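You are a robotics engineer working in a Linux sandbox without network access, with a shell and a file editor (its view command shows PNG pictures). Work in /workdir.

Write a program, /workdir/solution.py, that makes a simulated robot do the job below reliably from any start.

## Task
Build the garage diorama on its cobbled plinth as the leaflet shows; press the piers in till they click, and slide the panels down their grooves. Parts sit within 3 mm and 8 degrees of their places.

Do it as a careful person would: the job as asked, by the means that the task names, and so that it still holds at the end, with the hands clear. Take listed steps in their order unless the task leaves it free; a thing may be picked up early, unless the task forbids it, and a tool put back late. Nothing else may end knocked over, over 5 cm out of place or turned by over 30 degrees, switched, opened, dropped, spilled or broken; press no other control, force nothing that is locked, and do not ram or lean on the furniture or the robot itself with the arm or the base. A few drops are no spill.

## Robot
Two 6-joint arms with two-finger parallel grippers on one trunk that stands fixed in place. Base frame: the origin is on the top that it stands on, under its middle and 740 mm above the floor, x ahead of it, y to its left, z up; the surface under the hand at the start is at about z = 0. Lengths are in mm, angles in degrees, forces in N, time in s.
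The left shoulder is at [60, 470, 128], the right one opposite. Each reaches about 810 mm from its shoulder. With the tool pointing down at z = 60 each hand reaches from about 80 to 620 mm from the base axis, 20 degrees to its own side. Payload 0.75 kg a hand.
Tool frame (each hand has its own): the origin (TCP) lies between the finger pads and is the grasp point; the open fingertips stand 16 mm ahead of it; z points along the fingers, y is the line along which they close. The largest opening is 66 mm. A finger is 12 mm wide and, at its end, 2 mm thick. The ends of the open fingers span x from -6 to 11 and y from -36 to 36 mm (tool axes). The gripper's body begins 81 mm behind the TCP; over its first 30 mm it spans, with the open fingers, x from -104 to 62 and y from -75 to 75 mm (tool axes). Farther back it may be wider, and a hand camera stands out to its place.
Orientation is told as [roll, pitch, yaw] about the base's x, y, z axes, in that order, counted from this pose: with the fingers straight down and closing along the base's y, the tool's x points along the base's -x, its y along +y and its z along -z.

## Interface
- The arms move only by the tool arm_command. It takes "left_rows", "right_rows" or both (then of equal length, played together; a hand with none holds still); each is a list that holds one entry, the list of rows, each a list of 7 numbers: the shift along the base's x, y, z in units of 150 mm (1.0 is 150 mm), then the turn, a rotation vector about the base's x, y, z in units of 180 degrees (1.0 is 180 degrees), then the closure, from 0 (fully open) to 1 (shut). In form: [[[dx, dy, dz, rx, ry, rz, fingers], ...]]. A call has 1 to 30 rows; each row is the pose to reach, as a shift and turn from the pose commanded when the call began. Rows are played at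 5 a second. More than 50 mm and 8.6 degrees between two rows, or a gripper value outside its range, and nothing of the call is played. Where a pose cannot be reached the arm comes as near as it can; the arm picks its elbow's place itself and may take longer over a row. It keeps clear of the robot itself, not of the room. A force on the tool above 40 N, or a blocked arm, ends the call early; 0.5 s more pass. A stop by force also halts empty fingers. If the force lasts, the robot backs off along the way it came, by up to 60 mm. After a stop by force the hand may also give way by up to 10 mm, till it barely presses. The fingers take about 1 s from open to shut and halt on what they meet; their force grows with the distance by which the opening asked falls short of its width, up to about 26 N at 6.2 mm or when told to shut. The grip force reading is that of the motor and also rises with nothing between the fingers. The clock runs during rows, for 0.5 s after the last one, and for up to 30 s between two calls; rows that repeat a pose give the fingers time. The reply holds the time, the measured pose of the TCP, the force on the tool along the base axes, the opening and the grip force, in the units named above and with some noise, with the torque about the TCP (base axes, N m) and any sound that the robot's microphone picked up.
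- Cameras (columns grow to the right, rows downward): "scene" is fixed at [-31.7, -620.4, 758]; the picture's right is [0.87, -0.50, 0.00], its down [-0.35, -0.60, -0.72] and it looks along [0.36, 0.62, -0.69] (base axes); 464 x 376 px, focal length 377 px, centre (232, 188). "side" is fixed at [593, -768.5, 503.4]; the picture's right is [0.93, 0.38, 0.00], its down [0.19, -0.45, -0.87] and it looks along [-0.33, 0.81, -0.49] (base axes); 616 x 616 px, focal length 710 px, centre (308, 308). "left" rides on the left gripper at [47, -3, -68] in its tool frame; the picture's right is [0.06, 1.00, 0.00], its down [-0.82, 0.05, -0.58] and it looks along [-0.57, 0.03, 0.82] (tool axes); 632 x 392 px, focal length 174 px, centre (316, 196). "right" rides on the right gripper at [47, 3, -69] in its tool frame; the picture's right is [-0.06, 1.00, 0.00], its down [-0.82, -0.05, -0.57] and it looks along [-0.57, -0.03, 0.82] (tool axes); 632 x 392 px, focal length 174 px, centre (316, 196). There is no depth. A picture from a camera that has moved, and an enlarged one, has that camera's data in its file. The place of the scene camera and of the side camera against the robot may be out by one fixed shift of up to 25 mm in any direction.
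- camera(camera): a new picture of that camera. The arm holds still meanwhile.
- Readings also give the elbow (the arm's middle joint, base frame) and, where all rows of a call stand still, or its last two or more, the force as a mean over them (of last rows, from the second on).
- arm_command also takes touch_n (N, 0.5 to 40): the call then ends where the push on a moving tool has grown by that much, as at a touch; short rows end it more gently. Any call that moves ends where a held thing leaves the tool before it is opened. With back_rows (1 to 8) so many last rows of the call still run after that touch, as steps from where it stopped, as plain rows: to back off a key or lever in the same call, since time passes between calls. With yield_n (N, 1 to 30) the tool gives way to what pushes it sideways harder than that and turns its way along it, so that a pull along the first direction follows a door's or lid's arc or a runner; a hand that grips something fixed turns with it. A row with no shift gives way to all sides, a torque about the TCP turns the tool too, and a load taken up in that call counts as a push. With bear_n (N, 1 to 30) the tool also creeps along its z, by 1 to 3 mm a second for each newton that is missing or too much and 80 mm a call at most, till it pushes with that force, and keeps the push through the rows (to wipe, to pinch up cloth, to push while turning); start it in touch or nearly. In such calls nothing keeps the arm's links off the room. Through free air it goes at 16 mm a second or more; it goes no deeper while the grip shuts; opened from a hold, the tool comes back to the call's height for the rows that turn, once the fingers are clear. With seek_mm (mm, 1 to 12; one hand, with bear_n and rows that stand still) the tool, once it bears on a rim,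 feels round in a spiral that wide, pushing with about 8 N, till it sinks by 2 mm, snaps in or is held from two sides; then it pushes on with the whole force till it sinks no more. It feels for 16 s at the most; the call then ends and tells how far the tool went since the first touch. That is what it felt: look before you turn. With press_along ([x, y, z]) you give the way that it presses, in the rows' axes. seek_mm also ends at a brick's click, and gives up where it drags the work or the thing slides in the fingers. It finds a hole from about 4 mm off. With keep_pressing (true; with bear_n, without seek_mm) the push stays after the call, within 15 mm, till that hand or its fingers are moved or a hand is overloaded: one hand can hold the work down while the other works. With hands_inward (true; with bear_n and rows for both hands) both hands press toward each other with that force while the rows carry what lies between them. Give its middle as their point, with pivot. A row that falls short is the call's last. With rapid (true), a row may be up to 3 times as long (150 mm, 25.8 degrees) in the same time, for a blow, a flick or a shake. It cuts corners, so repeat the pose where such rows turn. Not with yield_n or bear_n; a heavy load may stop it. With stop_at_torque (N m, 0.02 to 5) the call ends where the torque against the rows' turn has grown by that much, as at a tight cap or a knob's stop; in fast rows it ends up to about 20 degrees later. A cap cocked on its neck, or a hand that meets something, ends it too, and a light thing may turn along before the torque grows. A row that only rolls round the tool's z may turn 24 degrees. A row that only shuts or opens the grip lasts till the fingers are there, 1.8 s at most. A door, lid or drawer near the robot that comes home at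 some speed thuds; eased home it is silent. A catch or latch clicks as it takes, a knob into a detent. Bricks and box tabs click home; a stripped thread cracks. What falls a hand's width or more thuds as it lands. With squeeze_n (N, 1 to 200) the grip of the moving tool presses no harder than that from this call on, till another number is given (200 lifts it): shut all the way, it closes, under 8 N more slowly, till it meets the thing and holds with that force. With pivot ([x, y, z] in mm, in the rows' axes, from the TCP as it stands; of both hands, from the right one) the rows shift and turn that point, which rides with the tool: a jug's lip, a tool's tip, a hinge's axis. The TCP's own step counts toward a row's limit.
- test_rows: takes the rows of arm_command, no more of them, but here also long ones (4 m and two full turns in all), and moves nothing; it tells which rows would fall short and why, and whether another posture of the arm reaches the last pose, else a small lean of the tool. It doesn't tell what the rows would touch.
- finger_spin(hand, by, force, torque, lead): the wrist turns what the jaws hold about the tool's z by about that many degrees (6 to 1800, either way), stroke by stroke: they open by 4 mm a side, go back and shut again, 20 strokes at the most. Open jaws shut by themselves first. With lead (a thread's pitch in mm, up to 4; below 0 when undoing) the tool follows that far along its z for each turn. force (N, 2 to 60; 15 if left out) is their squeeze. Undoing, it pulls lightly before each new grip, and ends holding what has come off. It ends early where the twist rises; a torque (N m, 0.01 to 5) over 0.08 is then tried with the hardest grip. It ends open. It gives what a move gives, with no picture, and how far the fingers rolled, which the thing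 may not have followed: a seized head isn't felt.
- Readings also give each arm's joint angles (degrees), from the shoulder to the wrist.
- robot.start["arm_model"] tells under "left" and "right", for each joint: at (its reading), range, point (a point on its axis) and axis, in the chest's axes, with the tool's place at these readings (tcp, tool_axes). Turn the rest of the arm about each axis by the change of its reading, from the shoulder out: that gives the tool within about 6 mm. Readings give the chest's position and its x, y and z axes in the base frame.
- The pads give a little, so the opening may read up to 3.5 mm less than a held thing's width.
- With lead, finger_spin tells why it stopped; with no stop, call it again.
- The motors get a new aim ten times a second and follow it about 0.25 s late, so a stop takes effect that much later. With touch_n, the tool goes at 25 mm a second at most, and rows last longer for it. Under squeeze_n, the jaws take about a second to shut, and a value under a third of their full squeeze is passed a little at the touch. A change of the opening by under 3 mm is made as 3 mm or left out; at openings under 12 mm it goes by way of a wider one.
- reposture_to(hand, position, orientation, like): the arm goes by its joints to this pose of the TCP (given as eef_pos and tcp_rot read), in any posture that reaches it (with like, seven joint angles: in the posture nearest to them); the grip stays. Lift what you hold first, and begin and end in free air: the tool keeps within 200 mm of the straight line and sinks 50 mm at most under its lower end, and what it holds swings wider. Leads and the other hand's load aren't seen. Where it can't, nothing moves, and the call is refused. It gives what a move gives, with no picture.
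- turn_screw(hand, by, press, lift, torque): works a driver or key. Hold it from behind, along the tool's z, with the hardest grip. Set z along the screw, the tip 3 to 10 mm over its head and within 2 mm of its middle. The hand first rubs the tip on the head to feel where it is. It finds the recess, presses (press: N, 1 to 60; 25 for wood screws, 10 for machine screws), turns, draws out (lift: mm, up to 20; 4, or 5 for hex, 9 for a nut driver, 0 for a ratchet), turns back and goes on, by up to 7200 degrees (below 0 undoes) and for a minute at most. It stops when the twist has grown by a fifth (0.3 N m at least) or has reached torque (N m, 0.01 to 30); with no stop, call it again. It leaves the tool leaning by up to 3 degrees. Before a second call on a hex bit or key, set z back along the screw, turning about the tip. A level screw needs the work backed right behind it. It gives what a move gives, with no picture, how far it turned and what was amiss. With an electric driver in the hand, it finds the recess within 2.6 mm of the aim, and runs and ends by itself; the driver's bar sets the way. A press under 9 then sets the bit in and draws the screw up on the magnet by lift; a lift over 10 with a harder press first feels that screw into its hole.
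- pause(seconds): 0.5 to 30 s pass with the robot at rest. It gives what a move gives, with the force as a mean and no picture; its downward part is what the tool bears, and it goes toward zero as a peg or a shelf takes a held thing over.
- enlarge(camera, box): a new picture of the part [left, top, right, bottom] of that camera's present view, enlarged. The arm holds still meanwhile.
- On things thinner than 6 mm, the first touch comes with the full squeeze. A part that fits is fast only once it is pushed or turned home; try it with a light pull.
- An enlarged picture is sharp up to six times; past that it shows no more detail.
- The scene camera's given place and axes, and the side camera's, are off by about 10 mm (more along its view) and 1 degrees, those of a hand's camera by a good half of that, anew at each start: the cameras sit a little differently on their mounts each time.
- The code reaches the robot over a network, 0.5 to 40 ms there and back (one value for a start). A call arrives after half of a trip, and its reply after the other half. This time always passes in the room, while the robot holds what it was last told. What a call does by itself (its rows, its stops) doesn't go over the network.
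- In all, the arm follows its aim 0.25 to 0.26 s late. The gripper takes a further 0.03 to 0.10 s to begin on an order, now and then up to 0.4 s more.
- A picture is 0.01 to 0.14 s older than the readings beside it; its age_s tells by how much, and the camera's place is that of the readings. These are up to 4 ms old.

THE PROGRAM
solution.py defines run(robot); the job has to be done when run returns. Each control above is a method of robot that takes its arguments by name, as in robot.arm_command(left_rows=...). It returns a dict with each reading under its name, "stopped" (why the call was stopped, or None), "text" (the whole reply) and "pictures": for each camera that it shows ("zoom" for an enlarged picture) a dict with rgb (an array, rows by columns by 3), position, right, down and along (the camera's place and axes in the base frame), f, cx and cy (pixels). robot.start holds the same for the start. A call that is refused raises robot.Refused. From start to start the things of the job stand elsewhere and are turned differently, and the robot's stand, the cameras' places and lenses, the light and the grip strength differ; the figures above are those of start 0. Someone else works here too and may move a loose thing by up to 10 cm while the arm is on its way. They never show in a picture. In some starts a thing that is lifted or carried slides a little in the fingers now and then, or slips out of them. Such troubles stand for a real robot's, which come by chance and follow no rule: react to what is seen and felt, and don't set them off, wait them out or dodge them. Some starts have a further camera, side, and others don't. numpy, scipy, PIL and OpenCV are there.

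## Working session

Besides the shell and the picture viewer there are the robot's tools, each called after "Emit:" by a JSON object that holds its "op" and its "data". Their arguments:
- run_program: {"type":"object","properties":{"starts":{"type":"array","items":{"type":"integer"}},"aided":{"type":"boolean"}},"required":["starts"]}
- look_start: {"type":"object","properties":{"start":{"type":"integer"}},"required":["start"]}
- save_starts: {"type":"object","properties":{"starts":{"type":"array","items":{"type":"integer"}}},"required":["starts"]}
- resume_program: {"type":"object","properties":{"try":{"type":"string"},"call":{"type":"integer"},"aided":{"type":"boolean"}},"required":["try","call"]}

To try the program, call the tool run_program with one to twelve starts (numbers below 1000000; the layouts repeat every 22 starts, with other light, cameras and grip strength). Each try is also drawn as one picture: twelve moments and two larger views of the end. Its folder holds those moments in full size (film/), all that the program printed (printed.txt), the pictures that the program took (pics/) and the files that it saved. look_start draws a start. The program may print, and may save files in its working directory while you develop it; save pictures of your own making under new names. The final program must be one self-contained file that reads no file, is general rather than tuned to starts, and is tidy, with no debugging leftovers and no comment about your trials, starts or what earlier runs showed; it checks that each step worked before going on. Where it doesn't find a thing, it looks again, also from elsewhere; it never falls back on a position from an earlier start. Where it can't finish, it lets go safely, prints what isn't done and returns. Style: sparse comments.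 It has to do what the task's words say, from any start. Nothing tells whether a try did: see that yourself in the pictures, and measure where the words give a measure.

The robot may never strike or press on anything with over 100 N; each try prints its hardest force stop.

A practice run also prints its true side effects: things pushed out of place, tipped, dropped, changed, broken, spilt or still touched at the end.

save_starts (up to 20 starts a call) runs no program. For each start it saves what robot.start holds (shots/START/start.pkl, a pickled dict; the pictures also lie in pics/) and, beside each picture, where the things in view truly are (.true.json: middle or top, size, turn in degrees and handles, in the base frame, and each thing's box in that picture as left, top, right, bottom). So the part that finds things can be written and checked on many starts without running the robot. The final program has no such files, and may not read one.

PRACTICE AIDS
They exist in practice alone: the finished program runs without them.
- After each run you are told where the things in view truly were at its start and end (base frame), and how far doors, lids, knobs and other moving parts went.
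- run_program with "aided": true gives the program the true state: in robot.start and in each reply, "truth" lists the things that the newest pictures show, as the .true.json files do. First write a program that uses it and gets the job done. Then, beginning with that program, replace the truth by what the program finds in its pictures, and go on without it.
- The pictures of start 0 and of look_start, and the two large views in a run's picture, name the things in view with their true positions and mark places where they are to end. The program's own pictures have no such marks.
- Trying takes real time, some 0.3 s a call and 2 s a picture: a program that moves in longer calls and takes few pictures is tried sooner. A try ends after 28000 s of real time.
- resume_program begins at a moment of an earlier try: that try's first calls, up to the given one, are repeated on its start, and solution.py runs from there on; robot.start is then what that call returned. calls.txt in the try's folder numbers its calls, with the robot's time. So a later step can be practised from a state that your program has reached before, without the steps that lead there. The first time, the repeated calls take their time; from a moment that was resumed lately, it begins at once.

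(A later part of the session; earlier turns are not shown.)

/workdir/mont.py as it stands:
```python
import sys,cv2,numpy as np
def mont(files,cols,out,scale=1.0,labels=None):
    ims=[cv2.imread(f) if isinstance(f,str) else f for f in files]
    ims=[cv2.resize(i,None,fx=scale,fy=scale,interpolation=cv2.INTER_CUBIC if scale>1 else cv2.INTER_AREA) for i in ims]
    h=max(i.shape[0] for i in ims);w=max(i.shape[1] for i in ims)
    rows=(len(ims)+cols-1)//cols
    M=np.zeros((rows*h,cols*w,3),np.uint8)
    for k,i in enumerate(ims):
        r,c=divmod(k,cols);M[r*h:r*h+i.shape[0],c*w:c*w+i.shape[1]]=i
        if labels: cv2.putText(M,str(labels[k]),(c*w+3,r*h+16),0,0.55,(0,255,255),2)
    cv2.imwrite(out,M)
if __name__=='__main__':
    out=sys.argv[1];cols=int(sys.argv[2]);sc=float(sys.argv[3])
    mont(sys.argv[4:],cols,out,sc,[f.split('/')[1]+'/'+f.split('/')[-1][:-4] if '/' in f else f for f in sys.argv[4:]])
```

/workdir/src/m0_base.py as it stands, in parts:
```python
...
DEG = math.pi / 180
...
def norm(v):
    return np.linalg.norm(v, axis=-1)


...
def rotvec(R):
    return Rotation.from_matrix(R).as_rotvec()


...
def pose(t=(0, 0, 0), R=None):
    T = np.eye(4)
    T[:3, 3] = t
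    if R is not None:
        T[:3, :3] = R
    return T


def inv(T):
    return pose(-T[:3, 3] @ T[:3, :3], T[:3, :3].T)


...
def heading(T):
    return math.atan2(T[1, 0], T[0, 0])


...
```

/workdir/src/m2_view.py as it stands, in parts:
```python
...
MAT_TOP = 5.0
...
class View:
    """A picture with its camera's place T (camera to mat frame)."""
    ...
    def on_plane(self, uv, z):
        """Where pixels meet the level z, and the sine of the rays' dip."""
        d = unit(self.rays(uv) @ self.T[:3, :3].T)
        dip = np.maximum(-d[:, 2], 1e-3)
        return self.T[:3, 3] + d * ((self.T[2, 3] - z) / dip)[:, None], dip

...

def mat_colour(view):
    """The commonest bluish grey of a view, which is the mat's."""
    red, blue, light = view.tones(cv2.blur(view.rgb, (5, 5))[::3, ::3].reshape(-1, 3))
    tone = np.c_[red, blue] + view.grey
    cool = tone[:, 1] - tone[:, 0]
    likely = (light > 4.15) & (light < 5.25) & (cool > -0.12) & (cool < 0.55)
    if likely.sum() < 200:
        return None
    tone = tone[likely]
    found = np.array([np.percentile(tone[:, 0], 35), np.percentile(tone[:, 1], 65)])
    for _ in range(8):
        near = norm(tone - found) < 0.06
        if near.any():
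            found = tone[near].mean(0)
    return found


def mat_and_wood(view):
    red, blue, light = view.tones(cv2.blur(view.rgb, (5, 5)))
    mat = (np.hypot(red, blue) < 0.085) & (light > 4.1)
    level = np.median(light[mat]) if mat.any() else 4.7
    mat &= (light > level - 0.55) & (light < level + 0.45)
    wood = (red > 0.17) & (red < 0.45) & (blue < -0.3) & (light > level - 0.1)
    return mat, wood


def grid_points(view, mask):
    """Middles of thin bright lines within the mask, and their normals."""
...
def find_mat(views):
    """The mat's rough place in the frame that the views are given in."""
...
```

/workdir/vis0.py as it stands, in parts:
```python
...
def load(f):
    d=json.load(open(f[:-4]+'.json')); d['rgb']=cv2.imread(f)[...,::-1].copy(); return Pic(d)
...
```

```bash
cd /workdir && cat vis1.py kinl.py lib0.py t8.py dev/t_mat.py; cat solution.py | tail -40
```

```text
from vis0 import *
MC=np.array([355.,15]); MH=np.array([165.,430]); OFF=np.array([5.,15]); ZM=5.
def chroma(rgb):
    l=np.log(rgb.astype(np.float32)+6); return l[...,0]-l[...,1],l[...,2]-l[...,1],l.mean(-1)
def pixgrid(p,st):
    H,W=p.rgb.shape[:2]; return np.stack(np.meshgrid(np.arange(st//2,W,st),np.arange(st//2,H,st)),-1).reshape(-1,2)
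def matmask(p):
    a,b,l=chroma(cv2.blur(p.rgb,(5,5)))
    uv=pixgrid(p,4); X=p.hit(uv,ZM); d=p.rays(uv)@p.R[2]
    A,B,L=a[uv[:,1],uv[:,0]],b[uv[:,1],uv[:,0]],l[uv[:,1],uv[:,0]]
    ok=(np.abs(X[:,:2]-MC)<MH).all(1)&(d<0)&(L>4.15)&(B-A>-0.12)&(B-A<.55)
    if ok.sum()<20: return None
    c=np.array([np.median(A[ok]),np.percentile(B[ok],60)])
    for _ in range(5):
        k=ok&(np.hypot(A-c[0],B-c[1])<.06); 
        if k.sum()>5: c=np.array([A[k].mean(),B[k].mean()])
    p.mc=c; p.ml=np.median(L[k]) if k.sum() else 4.6
    mat=(np.hypot(a-c[0],b-c[1])<.085)&(l>p.ml-.55)&(l<p.ml+.45)
    wood=(a-c[0]>.17)&(a-c[0]<.45)&(b-c[1]<-.3)&(l>p.ml-.1)
    return mat,wood
def ridges2(p,mask,sig=1.1):
    g=np.log(p.rgb.astype(np.float32).mean(2)+8)
    x=np.arange(-4,5.); k0=np.exp(-x*x/2/sig**2); k0/=k0.sum(); k1=x*k0/sig**2; k2=(x*x/sig**2-1)*k0/sig**2; k2-=k2.sum()*k0
    F=lambda a,b:cv2.sepFilter2D(g,-1,a,b)
    gx,gy,xx,yy,xy=F(k1,k0),F(k0,k1),F(k2,k0),F(k0,k2),F(k1,k1)
    rad=np.sqrt(((xx-yy)/2)**2+xy**2); lam=(xx+yy)/2-rad; pos=(xx+yy)/2+rad
    neg=np.maximum(-lam,0)
    a=cv2.GaussianBlur(neg*(yy-xx),(0,0),2.5);b=cv2.GaussianBlur(-neg*2*xy,(0,0),2.5)
    coh=np.hypot(a,b)/(cv2.GaussianBlur(neg*2*rad,(0,0),2.5)+1e-9)
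    th=0.5*np.arctan2(b,a); nx,ny=np.cos(th),np.sin(th)
    t=-(gx*nx+gy*ny)/np.minimum(lam,-1e-6)
    ok=(lam<-0.007)&(np.abs(t)<0.55)&(coh>.75)&(cv2.erode(mask.astype(np.uint8),np.ones((5,5)))>0)&(cv2.dilate(pos,np.ones((7,7)))<1.0*neg+.003)
    ok[:3]=ok[-3:]=False;ok[:,:3]=ok[:,-3:]=False
    v,u=np.nonzero(ok); n=np.c_[nx[ok],ny[ok]]
    return np.c_[u,v]+n*t[ok][:,None],n
def refine(p,R,t,uv,k,scales):
    r=p.rays(uv); ar=np.arange(len(r))
    for sc in scales:
        d=r@R.T; X=t+d*((ZM-t[2])/d[:,2:]); L=X.copy(); L[ar,k]=np.round((X[ar,k]-OFF[k])/20)*20+OFF[k]
        q=(L-t)@R; u=q[:,:2]/q[:,2:]*p.f+p.c-.5
        dr=np.eye(3)[1-k]@R; tg=dr[:,:2]-q[:,:2]/q[:,2:]*dr[:,2:]; nn=np.c_[-tg[:,1],tg[:,0]]/np.linalg.norm(tg,axis=1)[:,None]
        e=((u-uv)*nn).sum(1)
        g=np.c_[nn,-(nn*q[:,:2]).sum(1)/q[:,2]]*(p.f/q[:,2:])@R.T
        J=np.c_[-g,np.cross(g,L-t)]; ww=1/(1+(e/sc)**2)**2
        H=(J.T*ww)@J+np.diag([1e-2]*3+[10]*3); dx=-np.linalg.solve(H,(J.T*ww)@e); t=t+dx[:3]; R=rv(dx[3:])@R
    return R,t,e,H
def locate(p,verbose=False):
    mm=matmask(p)
    if mm is None: return None
    mat,wood=mm
    uv,n=ridges2(p,mat)
    d=p.rays(uv)@p.R.T; ok=d[:,2]<-0.45*np.linalg.norm(d,axis=1); X=p.hit(uv,ZM); ok&=(np.abs(X[:,:2]-MC)<MH+30).all(1)
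    uv,n=uv[ok],n[ok]
    if len(uv)<100: return None
    if len(uv)>2500: i=np.linspace(0,len(uv)-1,2500).astype(int); uv,n=uv[i],n[i]
    r=p.rays(uv); m=np.cross(r,np.c_[-n[:,1],n[:,0],np.zeros(len(n))]); m/=np.linalg.norm(m,axis=1)[:,None]
    R=p.R.copy()
    for sc in (0.12,0.08,0.05,0.04,0.03,0.03,0.03):
        M=m@R.T
        k=(np.abs(M[:,1])<np.abs(M[:,0])).astype(int); e=M[np.arange(len(M)),k]
        J=np.cross(M,np.eye(3)[k]); ww=1/(1+(e/sc)**2)**2
        R=rv(-np.linalg.solve((J.T*ww)@J+np.eye(3)*.5,(J.T*ww)@e+.5*logR(R@p.R.T)))@R
    keep=np.abs(e)<.06; r=r[keep];k=1-k[keep];uv=uv[keep]
    if min((k==0).sum(),(k==1).sum())<25: return None
    best=None; R1=R
    for dw in [(0,0),(1,0),(-1,0),(0,1),(0,-1),(1,1),(-1,-1),(1,-1),(-1,1)]:
        R=rv(np.radians([dw[0]*1.5,dw[1]*1.5,0]))@R1
        d=r[::3]@R.T; kk=k[::3]; s=-d[np.arange(len(d)),kk]/d[:,2]; wt=1/(1+(d[:,0]**2+d[:,1]**2)/d[:,2]**2)
        hs=(p.t[2]-ZM)*np.exp(np.linspace(-.12,.12,49))
        E=np.exp(2j*np.pi*hs[:,None]*s[None]/20)*wt
        A=np.stack([E[:,kk==0].sum(1),E[:,kk==1].sum(1)],1); i=np.abs(A).sum(1).argmax()
        t=p.t.copy(); t[2]=ZM+hs[i]
        ph=OFF-np.angle(A[i])/2/np.pi*20; t[:2]=ph+np.round((t[:2]-ph)/20)*20
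        z=p.f/173.5
        R,t,e,H=refine(p,R,t,uv,k,(3*z,2*z,1.5*z,z,.7*z,.5*z,.5,.4,.4))
        q=min((np.abs(e[k==0])<.7).mean(),(np.abs(e[k==1])<.7).mean())
        if best is None or q>best[0]: best=(q,R,t,e,H)
        if q>.85: break
    q,R,t,e,H=best
    g=pixgrid(p,3); d=p.rays(g)@R.T; X=(t+d*((ZM-t[2])/d[:,2:]))[:,:2]; near=d[:,2]<-0.3*np.linalg.norm(d,axis=1)
    M=X[mat[g[:,1],g[:,0]]&near]; W=X[wood[g[:,1],g[:,0]]&near]
    G=(t+(r@R.T)*((ZM-t[2])/(r@R.T)[:,2:]))[np.abs(e)<.7,:2]
    cs=[]
    for i in range(-2,3):
        for j in range(-2,3):
            s=np.array([i,j])*20.
            dm=(np.abs(M+s-MC)-MH).max(1); dw=(np.abs(W+s-MC)-MH).max(1)
            cs.append((((dm>2)&(dm<45)).sum()+(dw<-2).sum()*1+(np.abs(G+s-MC)>[153,403]).any(1).sum()+.03*((t[:2]+s-p.t[:2])**2).sum(),s))
    cs.sort(key=lambda c:c[0]); t=t+np.r_[cs[0][1],0]
    p.R,p.t=R,t
    return dict(n=len(e),q=q,margin=cs[1][0]-cs[0][0],C=np.linalg.inv(H)*.25**2*10)
L1=np.array([60.,0,300]);L2=300.;L3=199.7
def rz(a): c,s=np.cos(a),np.sin(a); return np.array([[c,-s,0],[s,c,0],[0,0,1.]])
def ry(a): c,s=np.cos(a),np.sin(a); return np.array([[c,0,s],[0,1,0],[-s,0,c]])
def fk(q,s,full=False):
    S=np.array([60,-470.*s,128]); A=rz(s*q[0]); B=A@ry(q[1]); E=S+B@L1; C=B@ry(q[2]); W=E+C[:,2]*L2; D=C@rz(s*q[3]); F=D@ry(q[4]); R=F@rz(s*q[5]); p=W+R[:,2]*L3
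    if full: return p,R,np.array([S,S,E,W,W,W]),np.array([s*A[:,2],A[:,1],A[:,1],s*C[:,2],D[:,1],s*R[:,2]])
    return p,R
def ik(p,R,s,q):
    q=q.copy()
    for _ in range(8):
        pp,RR,O,A=fk(q,s,True); J=np.r_[np.cross(A,pp-O).T,A.T]
        q+=np.linalg.solve(J,np.r_[p-pp,logR(R@RR.T)])
    return q
import numpy as np, time, pickle, cv2
from scipy.spatial.transform import Rotation as Rot
R0=np.diag([-1.,1,-1])
def rpy(r,p,y): return Rot.from_euler('xyz',[r,p,y],degrees=True).as_matrix()@R0
def rv(v): return Rot.from_rotvec(np.asarray(v,float)).as_matrix()
def logR(R): return Rot.from_matrix(R).as_rotvec()
def Rz(a): return rv([0,0,np.radians(a)])
def Ry(a): return rv([0,np.radians(a),0])
def Rx(a): return rv([np.radians(a),0,0])
def proj(p,X):
    d=np.array(X,float)-p['position']
    return np.array([p['cx']+p['f']*d@p['right']/(d@p['along']),p['cy']+p['f']*d@p['down']/(d@p['along'])])
class Bot:
    def __init__(s,robot):
        s.robot=robot; s.r=robot.start; s.log=[]; s.n=0
        s.cmd={h:s.pose(h) for h in('left','right')}
        s.grip={'left':0.,'right':0.}
    def call(s,name,**k):
        r=getattr(s.robot,name)(**k); s.n+=1
        if 'time' in r and 'left_eef_pos' in r: s.r=r
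        s.log.append(dict(n=s.n,name=name,args=k,cmd=dict(s.cmd),reply={a:b for a,b in r.items() if a!='pictures'},pics={a:{c:d for c,d in b.items() if c!='rgb'} for a,b in r['pictures'].items()}))
        return r
    def pose(s,h): return np.array(s.r[h+'_eef_pos'],float), rpy(*s.r[h+'_tcp_rot'])
    def move(s,h,p,R=None,g=None,step=30,hold=1,**k):
        p0,Rc=s.cmd[h]; p=np.array(p,float)
        if R is None: R=Rc
        if g is not None: s.grip[h]=g
        d=p-p0; w=logR(R@Rc.T)
        n=int(max(1,np.ceil(np.linalg.norm(d)/step),np.ceil(np.degrees(np.linalg.norm(w))/8)))
        if n+hold>30:
            s.move(h,p0+d/2,rv(w/2)@Rc,g,step,0,**k); return s.move(h,p,R,g,step,hold,**k)
        rows=[list(d*t/150)+list(w*t/np.pi)+[s.grip[h]] for t in list(np.arange(1,n+1)/n)+[1]*hold]
        s.cmd[h]=(p,R)
        r=s.call('arm_command',**{h+'_rows':[[[float(x) for x in q] for q in rows]]},**k)
        if r['stopped']: print('STOP',r['stopped'])
        return r
    def cam(s,c): return s.call('camera',camera=c)['pictures'][c]
    def zoom(s,c,uv,z,size=(632,392)):
        w,h=size[0]/z,size[1]/z
        l=min(max(uv[0]-w/2,0),size[0]-w);t=min(max(uv[1]-h/2,0),size[1]-h)
        return s.call('enlarge',camera=c,box=[float(l),float(t),float(l+w),float(t+h)])['pictures']['zoom']
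    def dump(s): pickle.dump(s.log,open('log.pkl','wb'))
import json
def big(b,h,name,z=4,tiles=None):
    W,H=632,392; M=np.zeros((H*z,W*z,3),np.uint8)
    for i in range(z):
        for j in range(z):
            if tiles and not tiles(i,j): continue
            p=b.call('enlarge',camera=h,box=[j*W/z,i*H/z,(j+1)*W/z,(i+1)*H/z])['pictures']['zoom']
            M[i*H:(i+1)*H,j*W:(j+1)*W]=p['rgb']
            if name=='m00': print(i,j,p['f'],p['cx']+j*W,p['cy']+i*H,p['position'],p['along'])
            d=dict(f=p['f'],cx=p['cx']+j*W,cy=p['cy']+i*H,**{k:[float(x) for x in p[k]] for k in('position','right','down','along')})
    d['hand']=h; d['q']=b.r[h+'_joint angles']; d['tcp']=b.r[h+'_eef_pos']; d['rot']=b.r[h+'_tcp_rot']; d['width']=b.r[h+'_width']
    cv2.imwrite(name+'.png',M[...,::-1]); json.dump(d,open(name+'.json','w'))
from kin0 import *
from scipy.optimize import least_squares
R0=np.diag([-1.,1,-1])
np.set_printoptions(suppress=True,linewidth=160,precision=2)
for run in ('runs/007_start2','runs/007_start9'):
  D=pickle.load(open(run+'/poses.pkl','rb'))
  for h,s in(('left',-1),('right',1)):
    d=[o for o in D if o['hand']==h]
    mt=np.array([48.35,-2.81,-67.76] if s<0 else [48.05,3.2,-68.4]); mR=rv(np.radians([-28.11,-26.42,83.52] if s<0 else [-26.87,-28.5,90.15]))
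    prev=None
    for o in d:
        R=o['R0']@mR.T; o['qq']=ik(o['t0']-R@mt,R,s,np.radians(np.delete(o['q'],2)))
        k=int(o['f'][-7:-4]); o['dq']=o['qq']-prev[1] if prev and prev[0]==k-1 else np.zeros(6); prev=(k,o['qq'])
    qm=np.mean([o['qq'] for o in d],0)
    def model(x,o,mode):
        q=o['qq']+np.radians(x[:6])
        q=q+np.radians(x[12:18])*(o['qq']-qm)*[1,1,1,1,1,1]
        if mode==2: q=q+np.radians(x[18:24])*np.tanh(o['dq']/.02)
        p,R=fk(q,s); S=np.array([60,-470*s,80]); B=rv(np.radians(np.r_[x[27:29],0])); p=B@(p-S)+S+x[24:27]; R=B@R; return p+R@(mt+x[6:9]),R@rv(np.radians(x[9:12]))@mR
    for mode in (0,2):
        def res(x,raw=False):
            r=[]
            for o in d:
                t,R=model(x,o,mode); e=o['t']-t; e[:2]=(e[:2]+10)%20-10 if wrap else e[:2]
                r.append(np.r_[e,np.degrees(logR(o['R']@R.T))])
            r=np.array(r)
            return r if raw else np.r_[(r*[1,1,1,4,4,4]).ravel(),x*.1]
        if mode==0: x=np.zeros(31)
        for wrap in ((False,True) if mode==0 else (True,)): x=least_squares(res,x,loss='soft_l1').x
        r=res(x,True); print(h,'mode',mode,'rms',np.median(np.abs(r),0)*1.48,'max',np.abs(r).max(0)); 
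        if 1: print('     off',x[:6],'cam',x[6:12],'\n     gain',x[12:18],'bl',x[18:24],'base',x[24:29])
        if mode==5 and '9' in run and s>0:
            T=[]
            for o,e in zip(d,r):
                p,R,O,A=fk(o['qq'],s,True); J=np.r_[np.cross(A,o['t0']-O).T,A.T]
                T.append(np.r_[np.degrees(o['qq'][:3]),np.degrees(o['dq'][:3]),np.degrees(np.linalg.solve(J,np.r_[e[:3],np.radians(e[3:])]))])
            T=np.array(T); print(T[np.argsort(T[:,0])][::2])
exec(open('src/m0_base.py').read()+open('src/m2_view.py').read())
import pickle,time
for s in range(40):
    st=pickle.load(open(f'shots/{s}/start.pkl','rb')); vs=[]
    for k,p in st['pictures'].items():
        v=View(p,k); g=mat_colour(v); v.grey=g if g is not None else v.grey; vs.append(v)
    t=time.time(); T=find_mat(vs[:3]); T2=find_mat(vs[1:3])
    print(s,[tuple(v.grey.round(2).tolist()) for v in vs],T[:2,3].round(),round(heading(T)/DEG),T2[:2,3].round(),round(heading(T2)/DEG))
            p=b.call('enlarge',camera=h,box=[j*W/z,i*H/z,(j+1)*W/z,(i+1)*H/z])['pictures']['zoom']
            M[i*H:(i+1)*H,j*W:(j+1)*W]=p['rgb']
            if name=='m00': print(i,j,p['f'],p['cx']+j*W,p['cy']+i*H,p['position'],p['along'])
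            d=dict(f=p['f'],cx=p['cx']+j*W,cy=p['cy']+i*H,**{k:[float(x) for x in p[k]] for k in('position','right','down','along')})
    d['hand']=h; d['q']=b.r[h+'_joint angles']; d['tcp']=b.r[h+'_eef_pos']; d['rot']=b.r[h+'_tcp_rot']; d['width']=b.r[h+'_width']
    cv2.imwrite(name+'.png',M[...,::-1]); json.dump(d,open(name+'.json','w'))
L1=np.array([60.,0,300]);L2=300.;L3=199.7
def rz(a): c,s=np.cos(a),np.sin(a); return np.array([[c,-s,0],[s,c,0],[0,0,1.]])
def ry(a): c,s=np.cos(a),np.sin(a); return np.array([[c,0,s],[0,1,0],[-s,0,c]])
def fk(q,s,full=False):
    S=np.array([60,-470.*s,128]); A=rz(s*q[0]); B=A@ry(q[1]); E=S+B@L1; C=B@ry(q[2]); W=E+C[:,2]*L2; D=C@rz(s*q[3]); F=D@ry(q[4]); R=F@rz(s*q[5]); p=W+R[:,2]*L3
    if full: return p,R,np.array([S,S,E,W,W,W]),np.array([s*A[:,2],A[:,1],A[:,1],s*C[:,2],D[:,1],s*R[:,2]])
    return p,R
def ik(p,R,s,q):
    q=q.copy()
    for _ in range(8):
        pp,RR,O,A=fk(q,s,True); J=np.r_[np.cross(A,pp-O).T,A.T]
        q+=np.linalg.solve(J,np.r_[p-pp,logR(R@RR.T)])
    return q
def run(robot):
    b=Bot(robot); h='left'; s=-1
    np.set_printoptions(suppress=True,linewidth=200,precision=1)
    b.move('right',[330,-400,260],rpy(0,0,0))
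    b.move(h,[380,100,130],rpy(0,0,0))
    def seq(name,fn,n,**k):
        o=[]
        for i in range(n):
            r=b.call('arm_command',left_rows=[fn(i)],**k); o.append(np.r_[np.array(r['left_eef_pos'])-[380,100,130],r['left_contact_force'],r['time']])
        print(name); print(np.array(o).T[[0,1,2,3,5]], (o[-1][-1]-o[0][-1])/(n-1))
    row=lambda x=0,y=0,z=0,g=0:[x/150,y/150,z/150,0,0,0,g]
    seq('tiny 0.001',lambda i:[row(z=.001*(-1)**i)],20)
    seq('tiny 0.05',lambda i:[row(z=.05*(-1)**i)],20)
    seq('zero',lambda i:[row()],8)
    seq('0.3',lambda i:[row(z=.3*(-1)**i)],20)
    seq('0.3 and back',lambda i:[row(z=.3),row()],20)
    seq('0.3 + hold',lambda i:[row(z=.3*(-1)**i)]*4,20)
    seq('many',lambda i:[row(z=.3*(-1)**k) for k in range(19)]+[row()],12)
    seq('touch',lambda i:[row(z=.3*(-1)**i)],20,touch_n=15)
    seq('grip',lambda i:[row(g=.5*(i%2))],8)
    b.dump()
```

View /workdir/start0/pics/000_side.png

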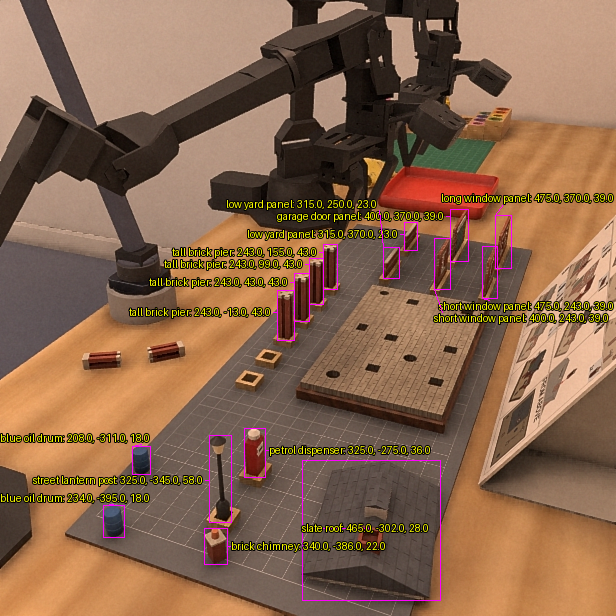

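View /workdir/start0/pics/000_right.png

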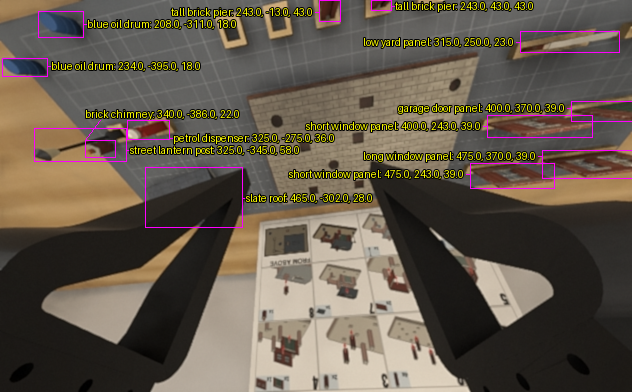

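```bash
cd /workdir && python3 -c "
import pickle
st=pickle.load(open('shots/2/start.pkl','rb'))
for k,v in st.items():
    if k=='pictures':
        for c,p in v.items(): print(c,{a:(b if a!='rgb' else b.shape) for a,b in p.items()})
    elif k not in('arm_model','text'): print(k,v)
L=pickle.load(open('runs/009_start9/log.pkl','rb'))
print(L[5]['reply'])
for s in range(0,40,3):
    st=pickle.load(open(f'shots/{s}/start.pkl','rb')); print(s,st['left_eef_pos'],st['right_eef_pos'],st['pictures']['left']['f'],st['pictures']['right']['f'],st['pictures']['left']['rgb'].shape,list(st['pictures']))
"
```

```text
stopped None
time 0.0
left_eef_pos [306.8, 377.0, 325.8]
left_tcp_rot [0.2, 0.6, 0.0]
left_contact_force [-0.4, 0.2, 0.1]
left_ft_torque [0.05, 0.02, 0.04]
left_width 66.0
left_grip_force 0.0
left_joint angles [20.7, -14.9, 0.0, 87.0, 0.0, 108.6, 20.7]
left_elbow [42.1, 477.1, 432.8]
right_eef_pos [394.9, -470.8, 202.5]
right_tcp_rot [-0.1, 0.9, 0.1]
right_contact_force [0.0, -0.6, 0.3]
right_ft_torque [0.04, 0.03, 0.03]
right_width 66.0
right_grip_force 0.0
right_joint angles [0.0, -3.8, 0.0, 99.3, -0.1, 85.4, -0.2]
right_elbow [100.1, -470.0, 431.0]
chest position [-0.1, -0.0, 127.8]
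chest axes [[1.0, 0.0, 0.0], [0.0, 1.0, 0.0], [0.0, 0.0, 1.0]]
scene {'position': array([-202.4,  669.8, 1141.2]), 'right': array([-0.7695, -0.6387,  0.    ]), 'down': array([-0.4921,  0.5929, -0.6375]), 'along': array([ 0.4071, -0.4905, -0.7705]), 'f': 516.5, 'cx': 232.0, 'cy': 188.0, 'age_s': 0.096, 'rgb': (376, 464, 3)}
right {'position': array([ 347.8, -467.5,  271.6]), 'right': array([ 0.0584,  0.9983, -0.0043]), 'down': array([ 0.8257, -0.0459,  0.5623]), 'along': array([ 0.5611, -0.0364, -0.827 ]), 'f': 173.5, 'cx': 316.0, 'cy': 196.0, 'age_s': 0.026, 'rgb': (392, 632, 3)}
left {'position': array([258.8, 373.7, 394. ]), 'right': array([-0.0598,  0.9982,  0.0031]), 'down': array([0.8224, 0.0475, 0.5669]), 'along': array([ 0.5658,  0.0364, -0.8237]), 'f': 173.5, 'cx': 316.0, 'cy': 196.0, 'age_s': 0.048, 'rgb': (392, 632, 3)}
side {'position': array([-336.3, -620.7,  546.2]), 'right': array([ 0.6049, -0.7963,  0.    ]), 'down': array([-0.3334, -0.2532, -0.9081]), 'along': array([ 0.7232,  0.5493, -0.4187]), 'f': 606.3, 'cx': 308.0, 'cy': 308.0, 'age_s': 0.096, 'rgb': (616, 616, 3)}
{'stopped': None, 'text': "time: 7.8\nleft_eef_pos: [376.4, 102.7, 128.3]\nleft_tcp_rot: [0.1, 0.2, 0.0]\nleft_contact_force: [-8.5, 8.7, -0.7]\nleft_mean force: [-7.8, 9.01, -1.38]\nleft_ft_torque: [0.23, 0.12, -0.06]\nleft_width: 66.0\nleft_grip_force: 0.1\nleft_joint angles: [49.2, 26.8, 0.0, 71.1, 0.1, 82.4, 49.1]\nleft_elbow: [183.0, 326.9, 368.9]\nright_eef_pos: [332.6, -401.1, 262.9]\nright_tcp_rot: [0.4, 0.5, -0.2]\nright_contact_force: [7.3, 2.8, 2.2]\nright_mean force: [7.14, 2.42, 2.36]\nright_ft_torque: [-0.05, -0.27, -0.01]\nright_width: 66.0\nright_grip_force: 0.1\nright_joint angles: [13.8, -14.2, 0.0, 98.7, 0.5, 96.0, 14.1]\nright_elbow: [44.1, -473.8, 433.0]\nleft joints allow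 a turn about the tool's z of: [220.0, -120.0]\nchest position: [0.0, -0.0, 128.0]\nchest axes: [[1.0, 0.0, 0.0], [0.0, 1.0, 0.0], [0.0, 0.0, 1.0]]", 'time': 7.8, 'left_eef_pos': [376.4, 102.7, 128.3], 'left_tcp_rot': [0.1, 0.2, 0.0], 'left_contact_force': [-8.5, 8.7, -0.7], 'left_mean force': [-7.8, 9.01, -1.38], 'left_ft_torque': [0.23, 0.12, -0.06], 'left_width': 66.0, 'left_grip_force': 0.1, 'left_joint angles': [49.2, 26.8, 0.0, 71.1, 0.1, 82.4, 49.1], 'left_elbow': [183.0, 326.9, 368.9], 'right_eef_pos': [332.6, -401.1, 262.9], 'right_tcp_rot': [0.4, 0.5, -0.2], 'right_contact_force': [7.3, 2.8, 2.2], 'right_mean force': [7.14, 2.42, 2.36], 'right_ft_torque': [-0.05, -0.27, -0.01], 'right_width': 66.0, 'right_grip_force': 0.1, 'right_joint angles': [13.8, -14.2, 0.0, 98.7, 0.5, 96.0, 14.1], 'right_elbow': [44.1, -473.8, 433.0], "left joints allow a turn about the tool's z of": [220.0, -120.0], 'chest position': [0.0, -0.0, 128.0], 'chest axes': [[1.0, 0.0, 0.0], [0.0, 1.0, 0.0], [0.0, 0.0, 1.0]]}
0 [349.8, 226.9, 222.4] [349.2, -46.4, 219.7] 173.5 173.5 (392, 632, 3) ['scene', 'right', 'left', 'side']
3 [368.0, 288.9, 222.1] [340.3, -92.1, 220.2] 173.5 173.5 (392, 632, 3) ['scene', 'right', 'left', 'side']
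6 [323.9, 348.2, 257.7] [351.0, -37.3, 219.9] 173.5 173.5 (392, 632, 3) ['scene', 'right', 'left', 'side']
9 [355.9, 217.3, 221.7] [280.4, -67.7, 260.5] 173.5 173.5 (392, 632, 3) ['scene', 'right', 'left', 'side']
12 [330.0, 360.0, 284.3] [288.3, -2.2, 223.7] 173.5 173.5 (392, 632, 3) ['scene', 'right', 'left', 'side']
15 [405.9, 272.7, 221.8] [282.0, -61.8, 272.7] 173.5 173.5 (392, 632, 3) ['scene', 'right', 'left', 'side']
18 [294.4, 352.8, 259.7] [395.1, -469.3, 203.2] 173.5 173.5 (392, 632, 3) ['scene', 'right', 'left', 'side']
21 [358.4, 214.0, 221.6] [275.3, -84.8, 269.2] 173.5 173.5 (392, 632, 3) ['scene', 'right', 'left', 'side']
24 [291.2, 300.8, 326.0] [395.1, -470.7, 202.4] 173.5 173.5 (392, 632, 3) ['scene', 'right', 'left', 'side']
27 [320.8, 305.6, 267.9] [348.9, -52.2, 220.0] 173.5 173.5 (392, 632, 3) ['scene', 'right', 'left', 'side']
30 [354.2, 220.8, 221.7] [288.3, -20.8, 219.8] 173.5 173.5 (392, 632, 3) ['scene', 'right', 'left', 'side']
33 [336.6, 361.9, 297.1] [395.0, -469.8, 202.7] 173.5 173.5 (392, 632, 3) ['scene', 'right', 'left', 'side']
36 [354.7, 219.2, 222.1] [346.6, -64.5, 219.7] 173.5 173.5 (392, 632, 3) ['scene', 'right', 'left', 'side']
39 [318.0, 399.4, 263.4] [394.9, -470.1, 202.9] 173.5 173.5 (392, 632, 3) ['scene', 'right', 'left', 'side']
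```

```bash
cd /workdir && python3 mont.py v/a.png 2 0.3 runs/006_start2/m02.png runs/006_start2/m05.png runs/006_start2/m07.png runs/006_start2/m12.png && ls runs/006_start2 | head -50
```

```text
calls.txt
film
film.png
log.pkl
m00.json
m00.png
m01.json
m01.png
m02.json
m02.png
m03.json
m03.png
m04.json
m04.png
m05.json
m05.png
m06.json
m06.png
m07.json
m07.png
m08.json
m08.png
m09.json
m09.png
m10.json
m10.png
m11.json
m11.png
m12.json
m12.png
m13.json
m13.png
m14.json
m14.png
pics
printed.txt
solution.py
```

View /workdir/v/a.png

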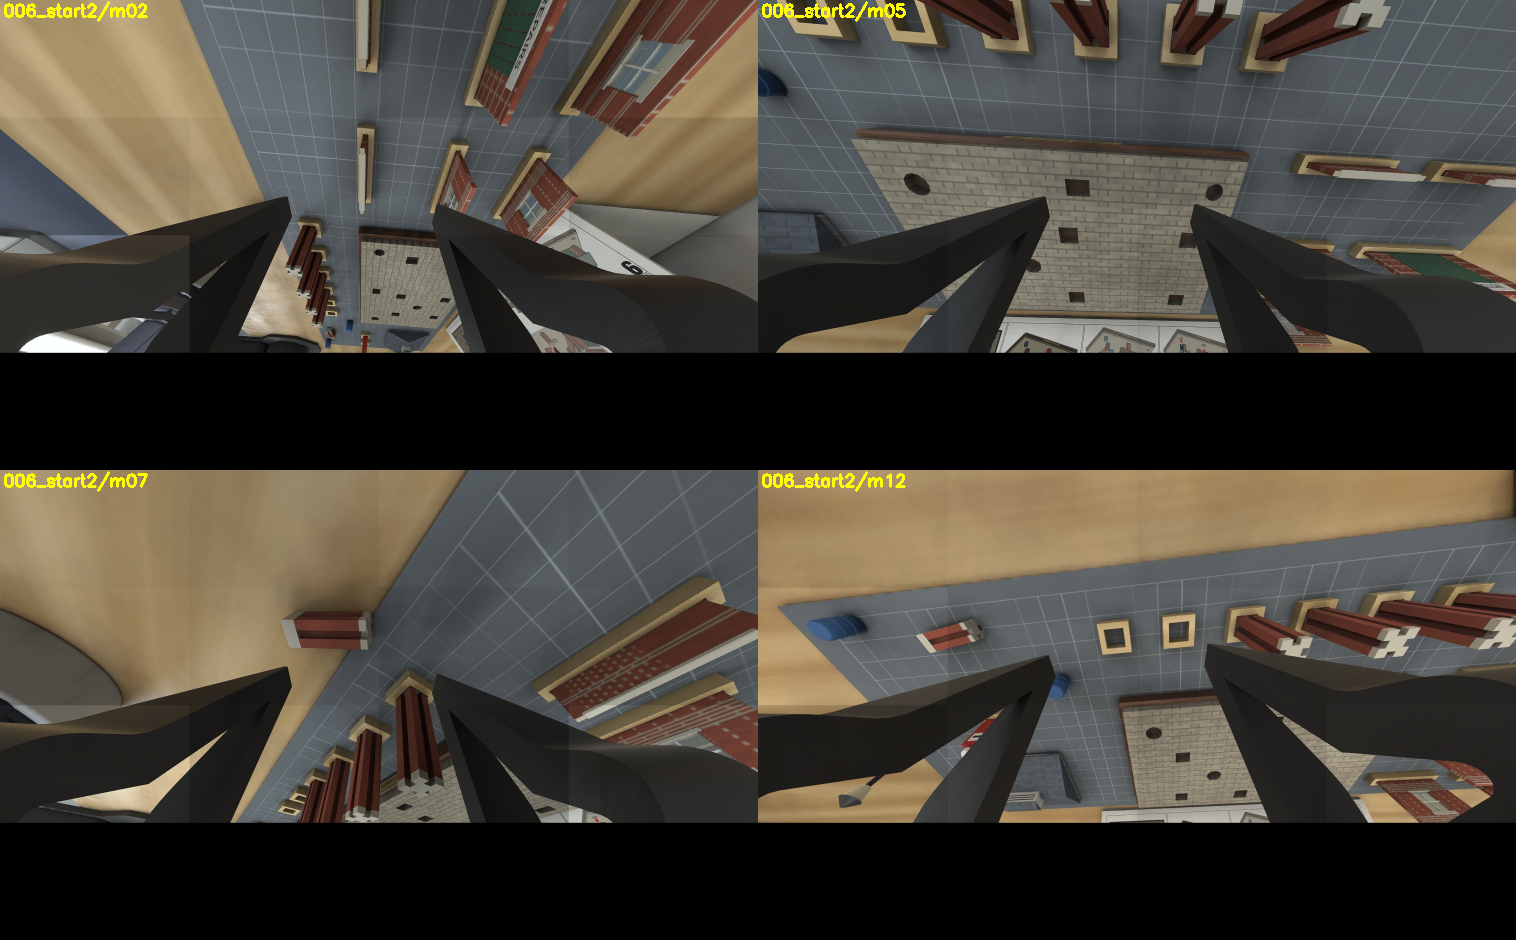

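```bash
cd /workdir && python3 - <<'E'
s=open('src/m2_view.py').read()
a=s.index('def mat_colour'); b=s.index('def mat_and_wood')
s=s[:a]+'''def mat_colour(views):
    """The commonest colour beside thin bright lines on the table, which is the mat's."""
    tones = []
    for view in views:
        smooth = cv2.medianBlur(view.rgb, 7)
        uv = grid_points(view, smooth.min(2) > 45)[0]
        u, v = np.round(uv[view.on_plane(uv, MAT_TOP)[1] > 0.6]).astype(int).T
        tones.append(np.column_stack(view.tones(smooth[v, u])[:2]) + view.grey)
    tones = np.concatenate(tones)
    tones = tones[tones[:, 1] - tones[:, 0] > -0.25]
    if len(tones) < 200:
        return None
    tones = tones[::len(tones) // 1000 + 1]
    near = norm(tones[:, None] - tones) < 0.04
    return np.median(tones[near[near.sum(1).argmax()]], 0)


'''+s[b:]
open('src/m2_view.py','w').write(s)
E
cat > dev/t_mat.py <<'E'
exec(open('src/m0_base.py').read()+open('src/m2_view.py').read())
import pickle,time
for s in range(40):
    st=pickle.load(open(f'shots/{s}/start.pkl','rb')); vs=[]
    for k in('left','right'):
        v=View(st['pictures'][k],k); g=mat_colour([v]); v.grey=g if g is not None else np.array([9,9.]); vs.append(v)
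    t=time.time(); T2=find_mat(vs)
    print(s,[tuple(v.grey.round(2).tolist()) for v in vs],T2[:2,3].round(),round(heading(T2)/DEG))
E
python3 dev/t_mat.py
```

```text
0 [(0.03, -0.03), (0.01, -0.02)] [351.   7.] 6
1 [(-0.03, 0.0), (-0.03, -0.01)] [345.   0.] 0
2 [(-0.07, 0.04), (-0.04, 0.02)] [375.  15.] 0
3 [(-0.02, -0.02), (-0.04, 0.01)] [355.  -3.] 2
4 [(-0.02, 0.01), (-0.03, 0.0)] [355.  -8.] 2
5 [(0.0, -0.01), (0.01, -0.02)] [355.   0.] 0
6 [(-0.02, -0.01), (-0.03, -0.03)] [360.  25.] 0
7 [(-0.01, -0.01), (-0.01, -0.01)] [343.  52.] 2
8 [(-0.07, 0.04), (0.0, -0.01)] [360.  -5.] 0
9 [(0.0, -0.03), (0.0, -0.03)] [390.   6.] -2
10 [(-0.03, 0.0), (-0.01, 0.03)] [345.   5.] 0
11 [(-0.01, -0.01), (-0.04, 0.0)] [378.   3.] 8
12 [(-0.05, 0.03), (-0.04, 0.04)] [360. -55.] 0
13 [(0.01, -0.02), (-0.04, -0.01)] [345.  55.] 0
14 [(-0.02, 0.0), (-0.04, 0.03)] [360.  -2.] 2
15 [(-0.03, 0.0), (-0.02, -0.02)] [362.  10.] -4
16 [(-0.03, 0.01), (-0.04, 0.01)] [355.  20.] 0
17 [(0.0, -0.03), (0.01, -0.03)] [355.  -5.] 0
18 [(-0.05, 0.03), (-0.02, 0.0)] [355.  15.] 0
19 [(0.0, 0.0), (-0.03, 0.01)] [368.  34.] -4
20 [(0.0, -0.01), (-0.01, -0.01)] [360.  15.] 0
21 [(-0.02, 0.0), (0.03, -0.03)] [350.  15.] 0
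22 [(-0.02, 0.02), (0.05, -0.04)] [346.  11.] 6
23 [(0.0, 0.0), (-0.05, 0.02)] [350.   0.] 0
24 [(-0.02, 0.01), (-0.02, 0.01)] [375.  20.] 0
25 [(-0.01, -0.01), (-0.04, 0.01)] [365.  -2.] 2
26 [(-0.03, -0.03), (0.04, -0.04)] [353.  -8.] 6
27 [(-0.04, 0.0), (-0.07, -0.02)] [355.   0.] 0
28 [(-0.02, -0.02), (-0.05, 0.02)] [347.  21.] -4
29 [(-0.01, 0.0), (-0.03, 0.0)] [369.  33.] 2
30 [(0.0, -0.02), (-0.02, -0.02)] [355. -10.] 0
31 [(-0.03, 0.03), (0.02, -0.01)] [384. -28.] -2
32 [(-0.03, 0.0), (-0.03, 0.02)] [355.  12.] 2
33 [(-0.03, 0.01), (-0.04, 0.02)] [370.  11.] 4
34 [(-0.03, 0.01), (-0.02, 0.0)] [354. -37.] -2
35 [(-0.05, 0.01), (-0.04, 0.02)] [345.  40.] 0
36 [(-0.02, -0.04), (-0.03, -0.01)] [360.   3.] 2
37 [(-0.01, -0.02), (0.01, -0.03)] [361.  12.] -2
38 [(0.0, -0.01), (-0.01, -0.02)] [340.  25.] 0
39 [(-0.06, -0.01), (-0.06, 0.04)] [351.  23.] -2
```

```bash
cd /workdir && cat > dev/t_mat2.py <<'E'
exec(open('src/m0_base.py').read()+open('src/m2_view.py').read())
import pickle,time
rows=[]
for s in (0,2,9,12,13,22,26,31):
    st=pickle.load(open(f'shots/{s}/start.pkl','rb')); 
    for k in('right',):
        v=View(st['pictures'][k],k); v.grey=mat_colour([v]); m,w=mat_and_wood(v)
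        o=v.rgb.copy(); o[m]=(0,0,255); o[w]=(0,160,0)
        uv=grid_points(v,m)[0].round().astype(int); o[uv[:,1],uv[:,0]]=255
        rows.append(cv2.resize(np.hstack([v.rgb,o]),None,fx=.6,fy=.6,interpolation=cv2.INTER_AREA))
im=np.vstack([np.hstack(rows[i:i+2]) for i in range(0,8,2)])
cv2.imwrite('v/a.png',im[...,::-1])
E
python3 dev/t_mat2.py
```

```text
(no output)
```

View /workdir/v/a.png

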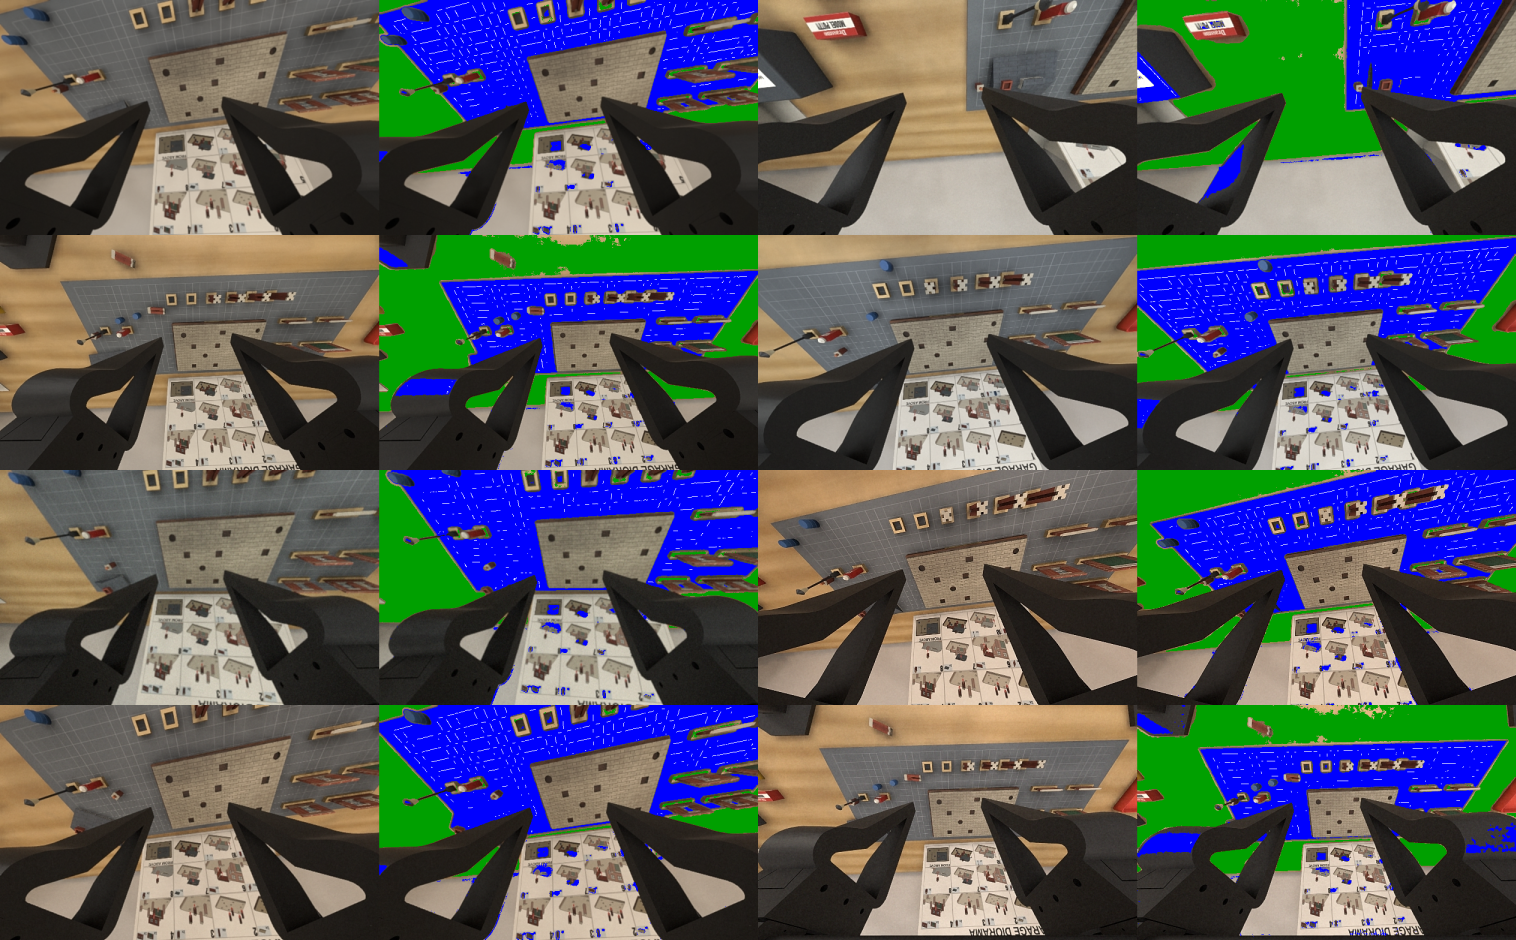

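```bash
cd /workdir && cat > dev/t_mount.py <<'E'
exec(open('src/m0_base.py').read()+open('src/m2_view.py').read())
import pickle,time
np.set_printoptions(suppress=True,precision=1,linewidth=200)
for s in range(0,22):
    st=pickle.load(open(f'shots/{s}/start.pkl','rb')); o=[]
    for k in('left','right'):
        v=View(st['pictures'][k],k); T=pose(st[k+'_eef_pos'],Rotation.from_euler('xyz',st[k+'_tcp_rot'],degrees=True).as_matrix()@np.diag([-1,1,-1]))
        M=inv(T)@v.told; o+=[M[:3,3],rotvec(M[:3,:3])/DEG]
    print(s,*o)
E
python3 dev/t_mount.py
```

```text
0 [ 48.2  -2.8 -67.6] [-28.1 -26.4  83.6] [ 47.9   3.2 -68.5] [-26.9 -28.4  90.2]
1 [ 48.5  -2.6 -67.7] [-28.2 -26.5  83.6] [ 48.1   2.9 -68.4] [-27.  -28.5  90.1]
2 [ 48.7  -3.1 -67.7] [-28.1 -26.5  83.6] [ 48.2   3.3 -68.4] [-26.8 -28.6  90.2]
3 [ 48.1  -2.8 -67.8] [-28.2 -26.4  83.5] [ 48.3   3.2 -68.7] [-27.  -28.5  90.1]
4 [ 48.3  -2.7 -67.8] [-27.9 -26.5  83.7] [ 48.2   3.5 -68.4] [-26.8 -28.6  90.3]
5 [ 48.2  -2.8 -67.8] [-28.  -26.4  83.6] [ 48.1   3.1 -68.4] [-26.8 -28.4  90.2]
6 [ 48.1  -2.9 -68. ] [-28.  -26.4  83.7] [ 48.    3.  -68.5] [-26.9 -28.4  90.3]
7 [ 48.4  -3.2 -68.1] [-28.1 -26.4  83.6] [ 48.1   3.1 -68.2] [-26.8 -28.5  90.2]
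8 [ 48.4  -2.8 -67.5] [-28.  -26.4  83.6] [ 48.1   3.4 -68.5] [-26.8 -28.6  90.2]
9 [ 48.2  -2.6 -67.9] [-28.1 -26.4  83.5] [ 48.    3.2 -68.6] [-26.9 -28.5  90.1]
10 [ 48.4  -2.9 -67.6] [-28.  -26.5  83.7] [ 48.    3.  -68.2] [-26.8 -28.5  90.2]
11 [ 48.5  -2.9 -67.7] [-28.1 -26.4  83.5] [ 48.4   3.3 -68.4] [-26.9 -28.4  90.1]
12 [ 48.5  -2.5 -68. ] [-28.1 -26.5  83.7] [ 48.    2.9 -68.5] [-26.9 -28.4  90.2]
13 [ 48.4  -2.9 -67.9] [-28.2 -26.4  83.7] [ 48.    3.2 -68.4] [-26.9 -28.5  90.3]
14 [ 48.3  -2.6 -67.8] [-28.1 -26.5  83.6] [ 48.2   3.2 -68.6] [-26.8 -28.6  90.1]
15 [ 48.   -2.7 -67.5] [-28.1 -26.4  83.7] [ 48.2   3.3 -68.6] [-26.9 -28.5  90.3]
16 [ 48.2  -3.  -67.8] [-28.1 -26.4  83.7] [ 48.3   3.2 -68.3] [-26.9 -28.5  90.3]
17 [ 48.3  -3.  -67.5] [-28.1 -26.4  83.6] [ 48.    3.2 -68.2] [-26.9 -28.5  90.2]
18 [ 48.5  -2.8 -67.8] [-28.2 -26.4  83.7] [ 47.8   3.2 -68.3] [-26.9 -28.5  90.2]
19 [ 48.2  -2.6 -68. ] [-28.  -26.4  83.7] [ 47.8   3.2 -68.4] [-26.9 -28.5  90.3]
20 [ 48.4  -2.6 -67.6] [-28.1 -26.6  83.6] [ 48.    3.6 -68.3] [-26.9 -28.7  90.2]
21 [ 48.4  -2.9 -67.9] [-28.1 -26.5  83.5] [ 47.9   3.3 -68.3] [-27.  -28.5  90.1]
```

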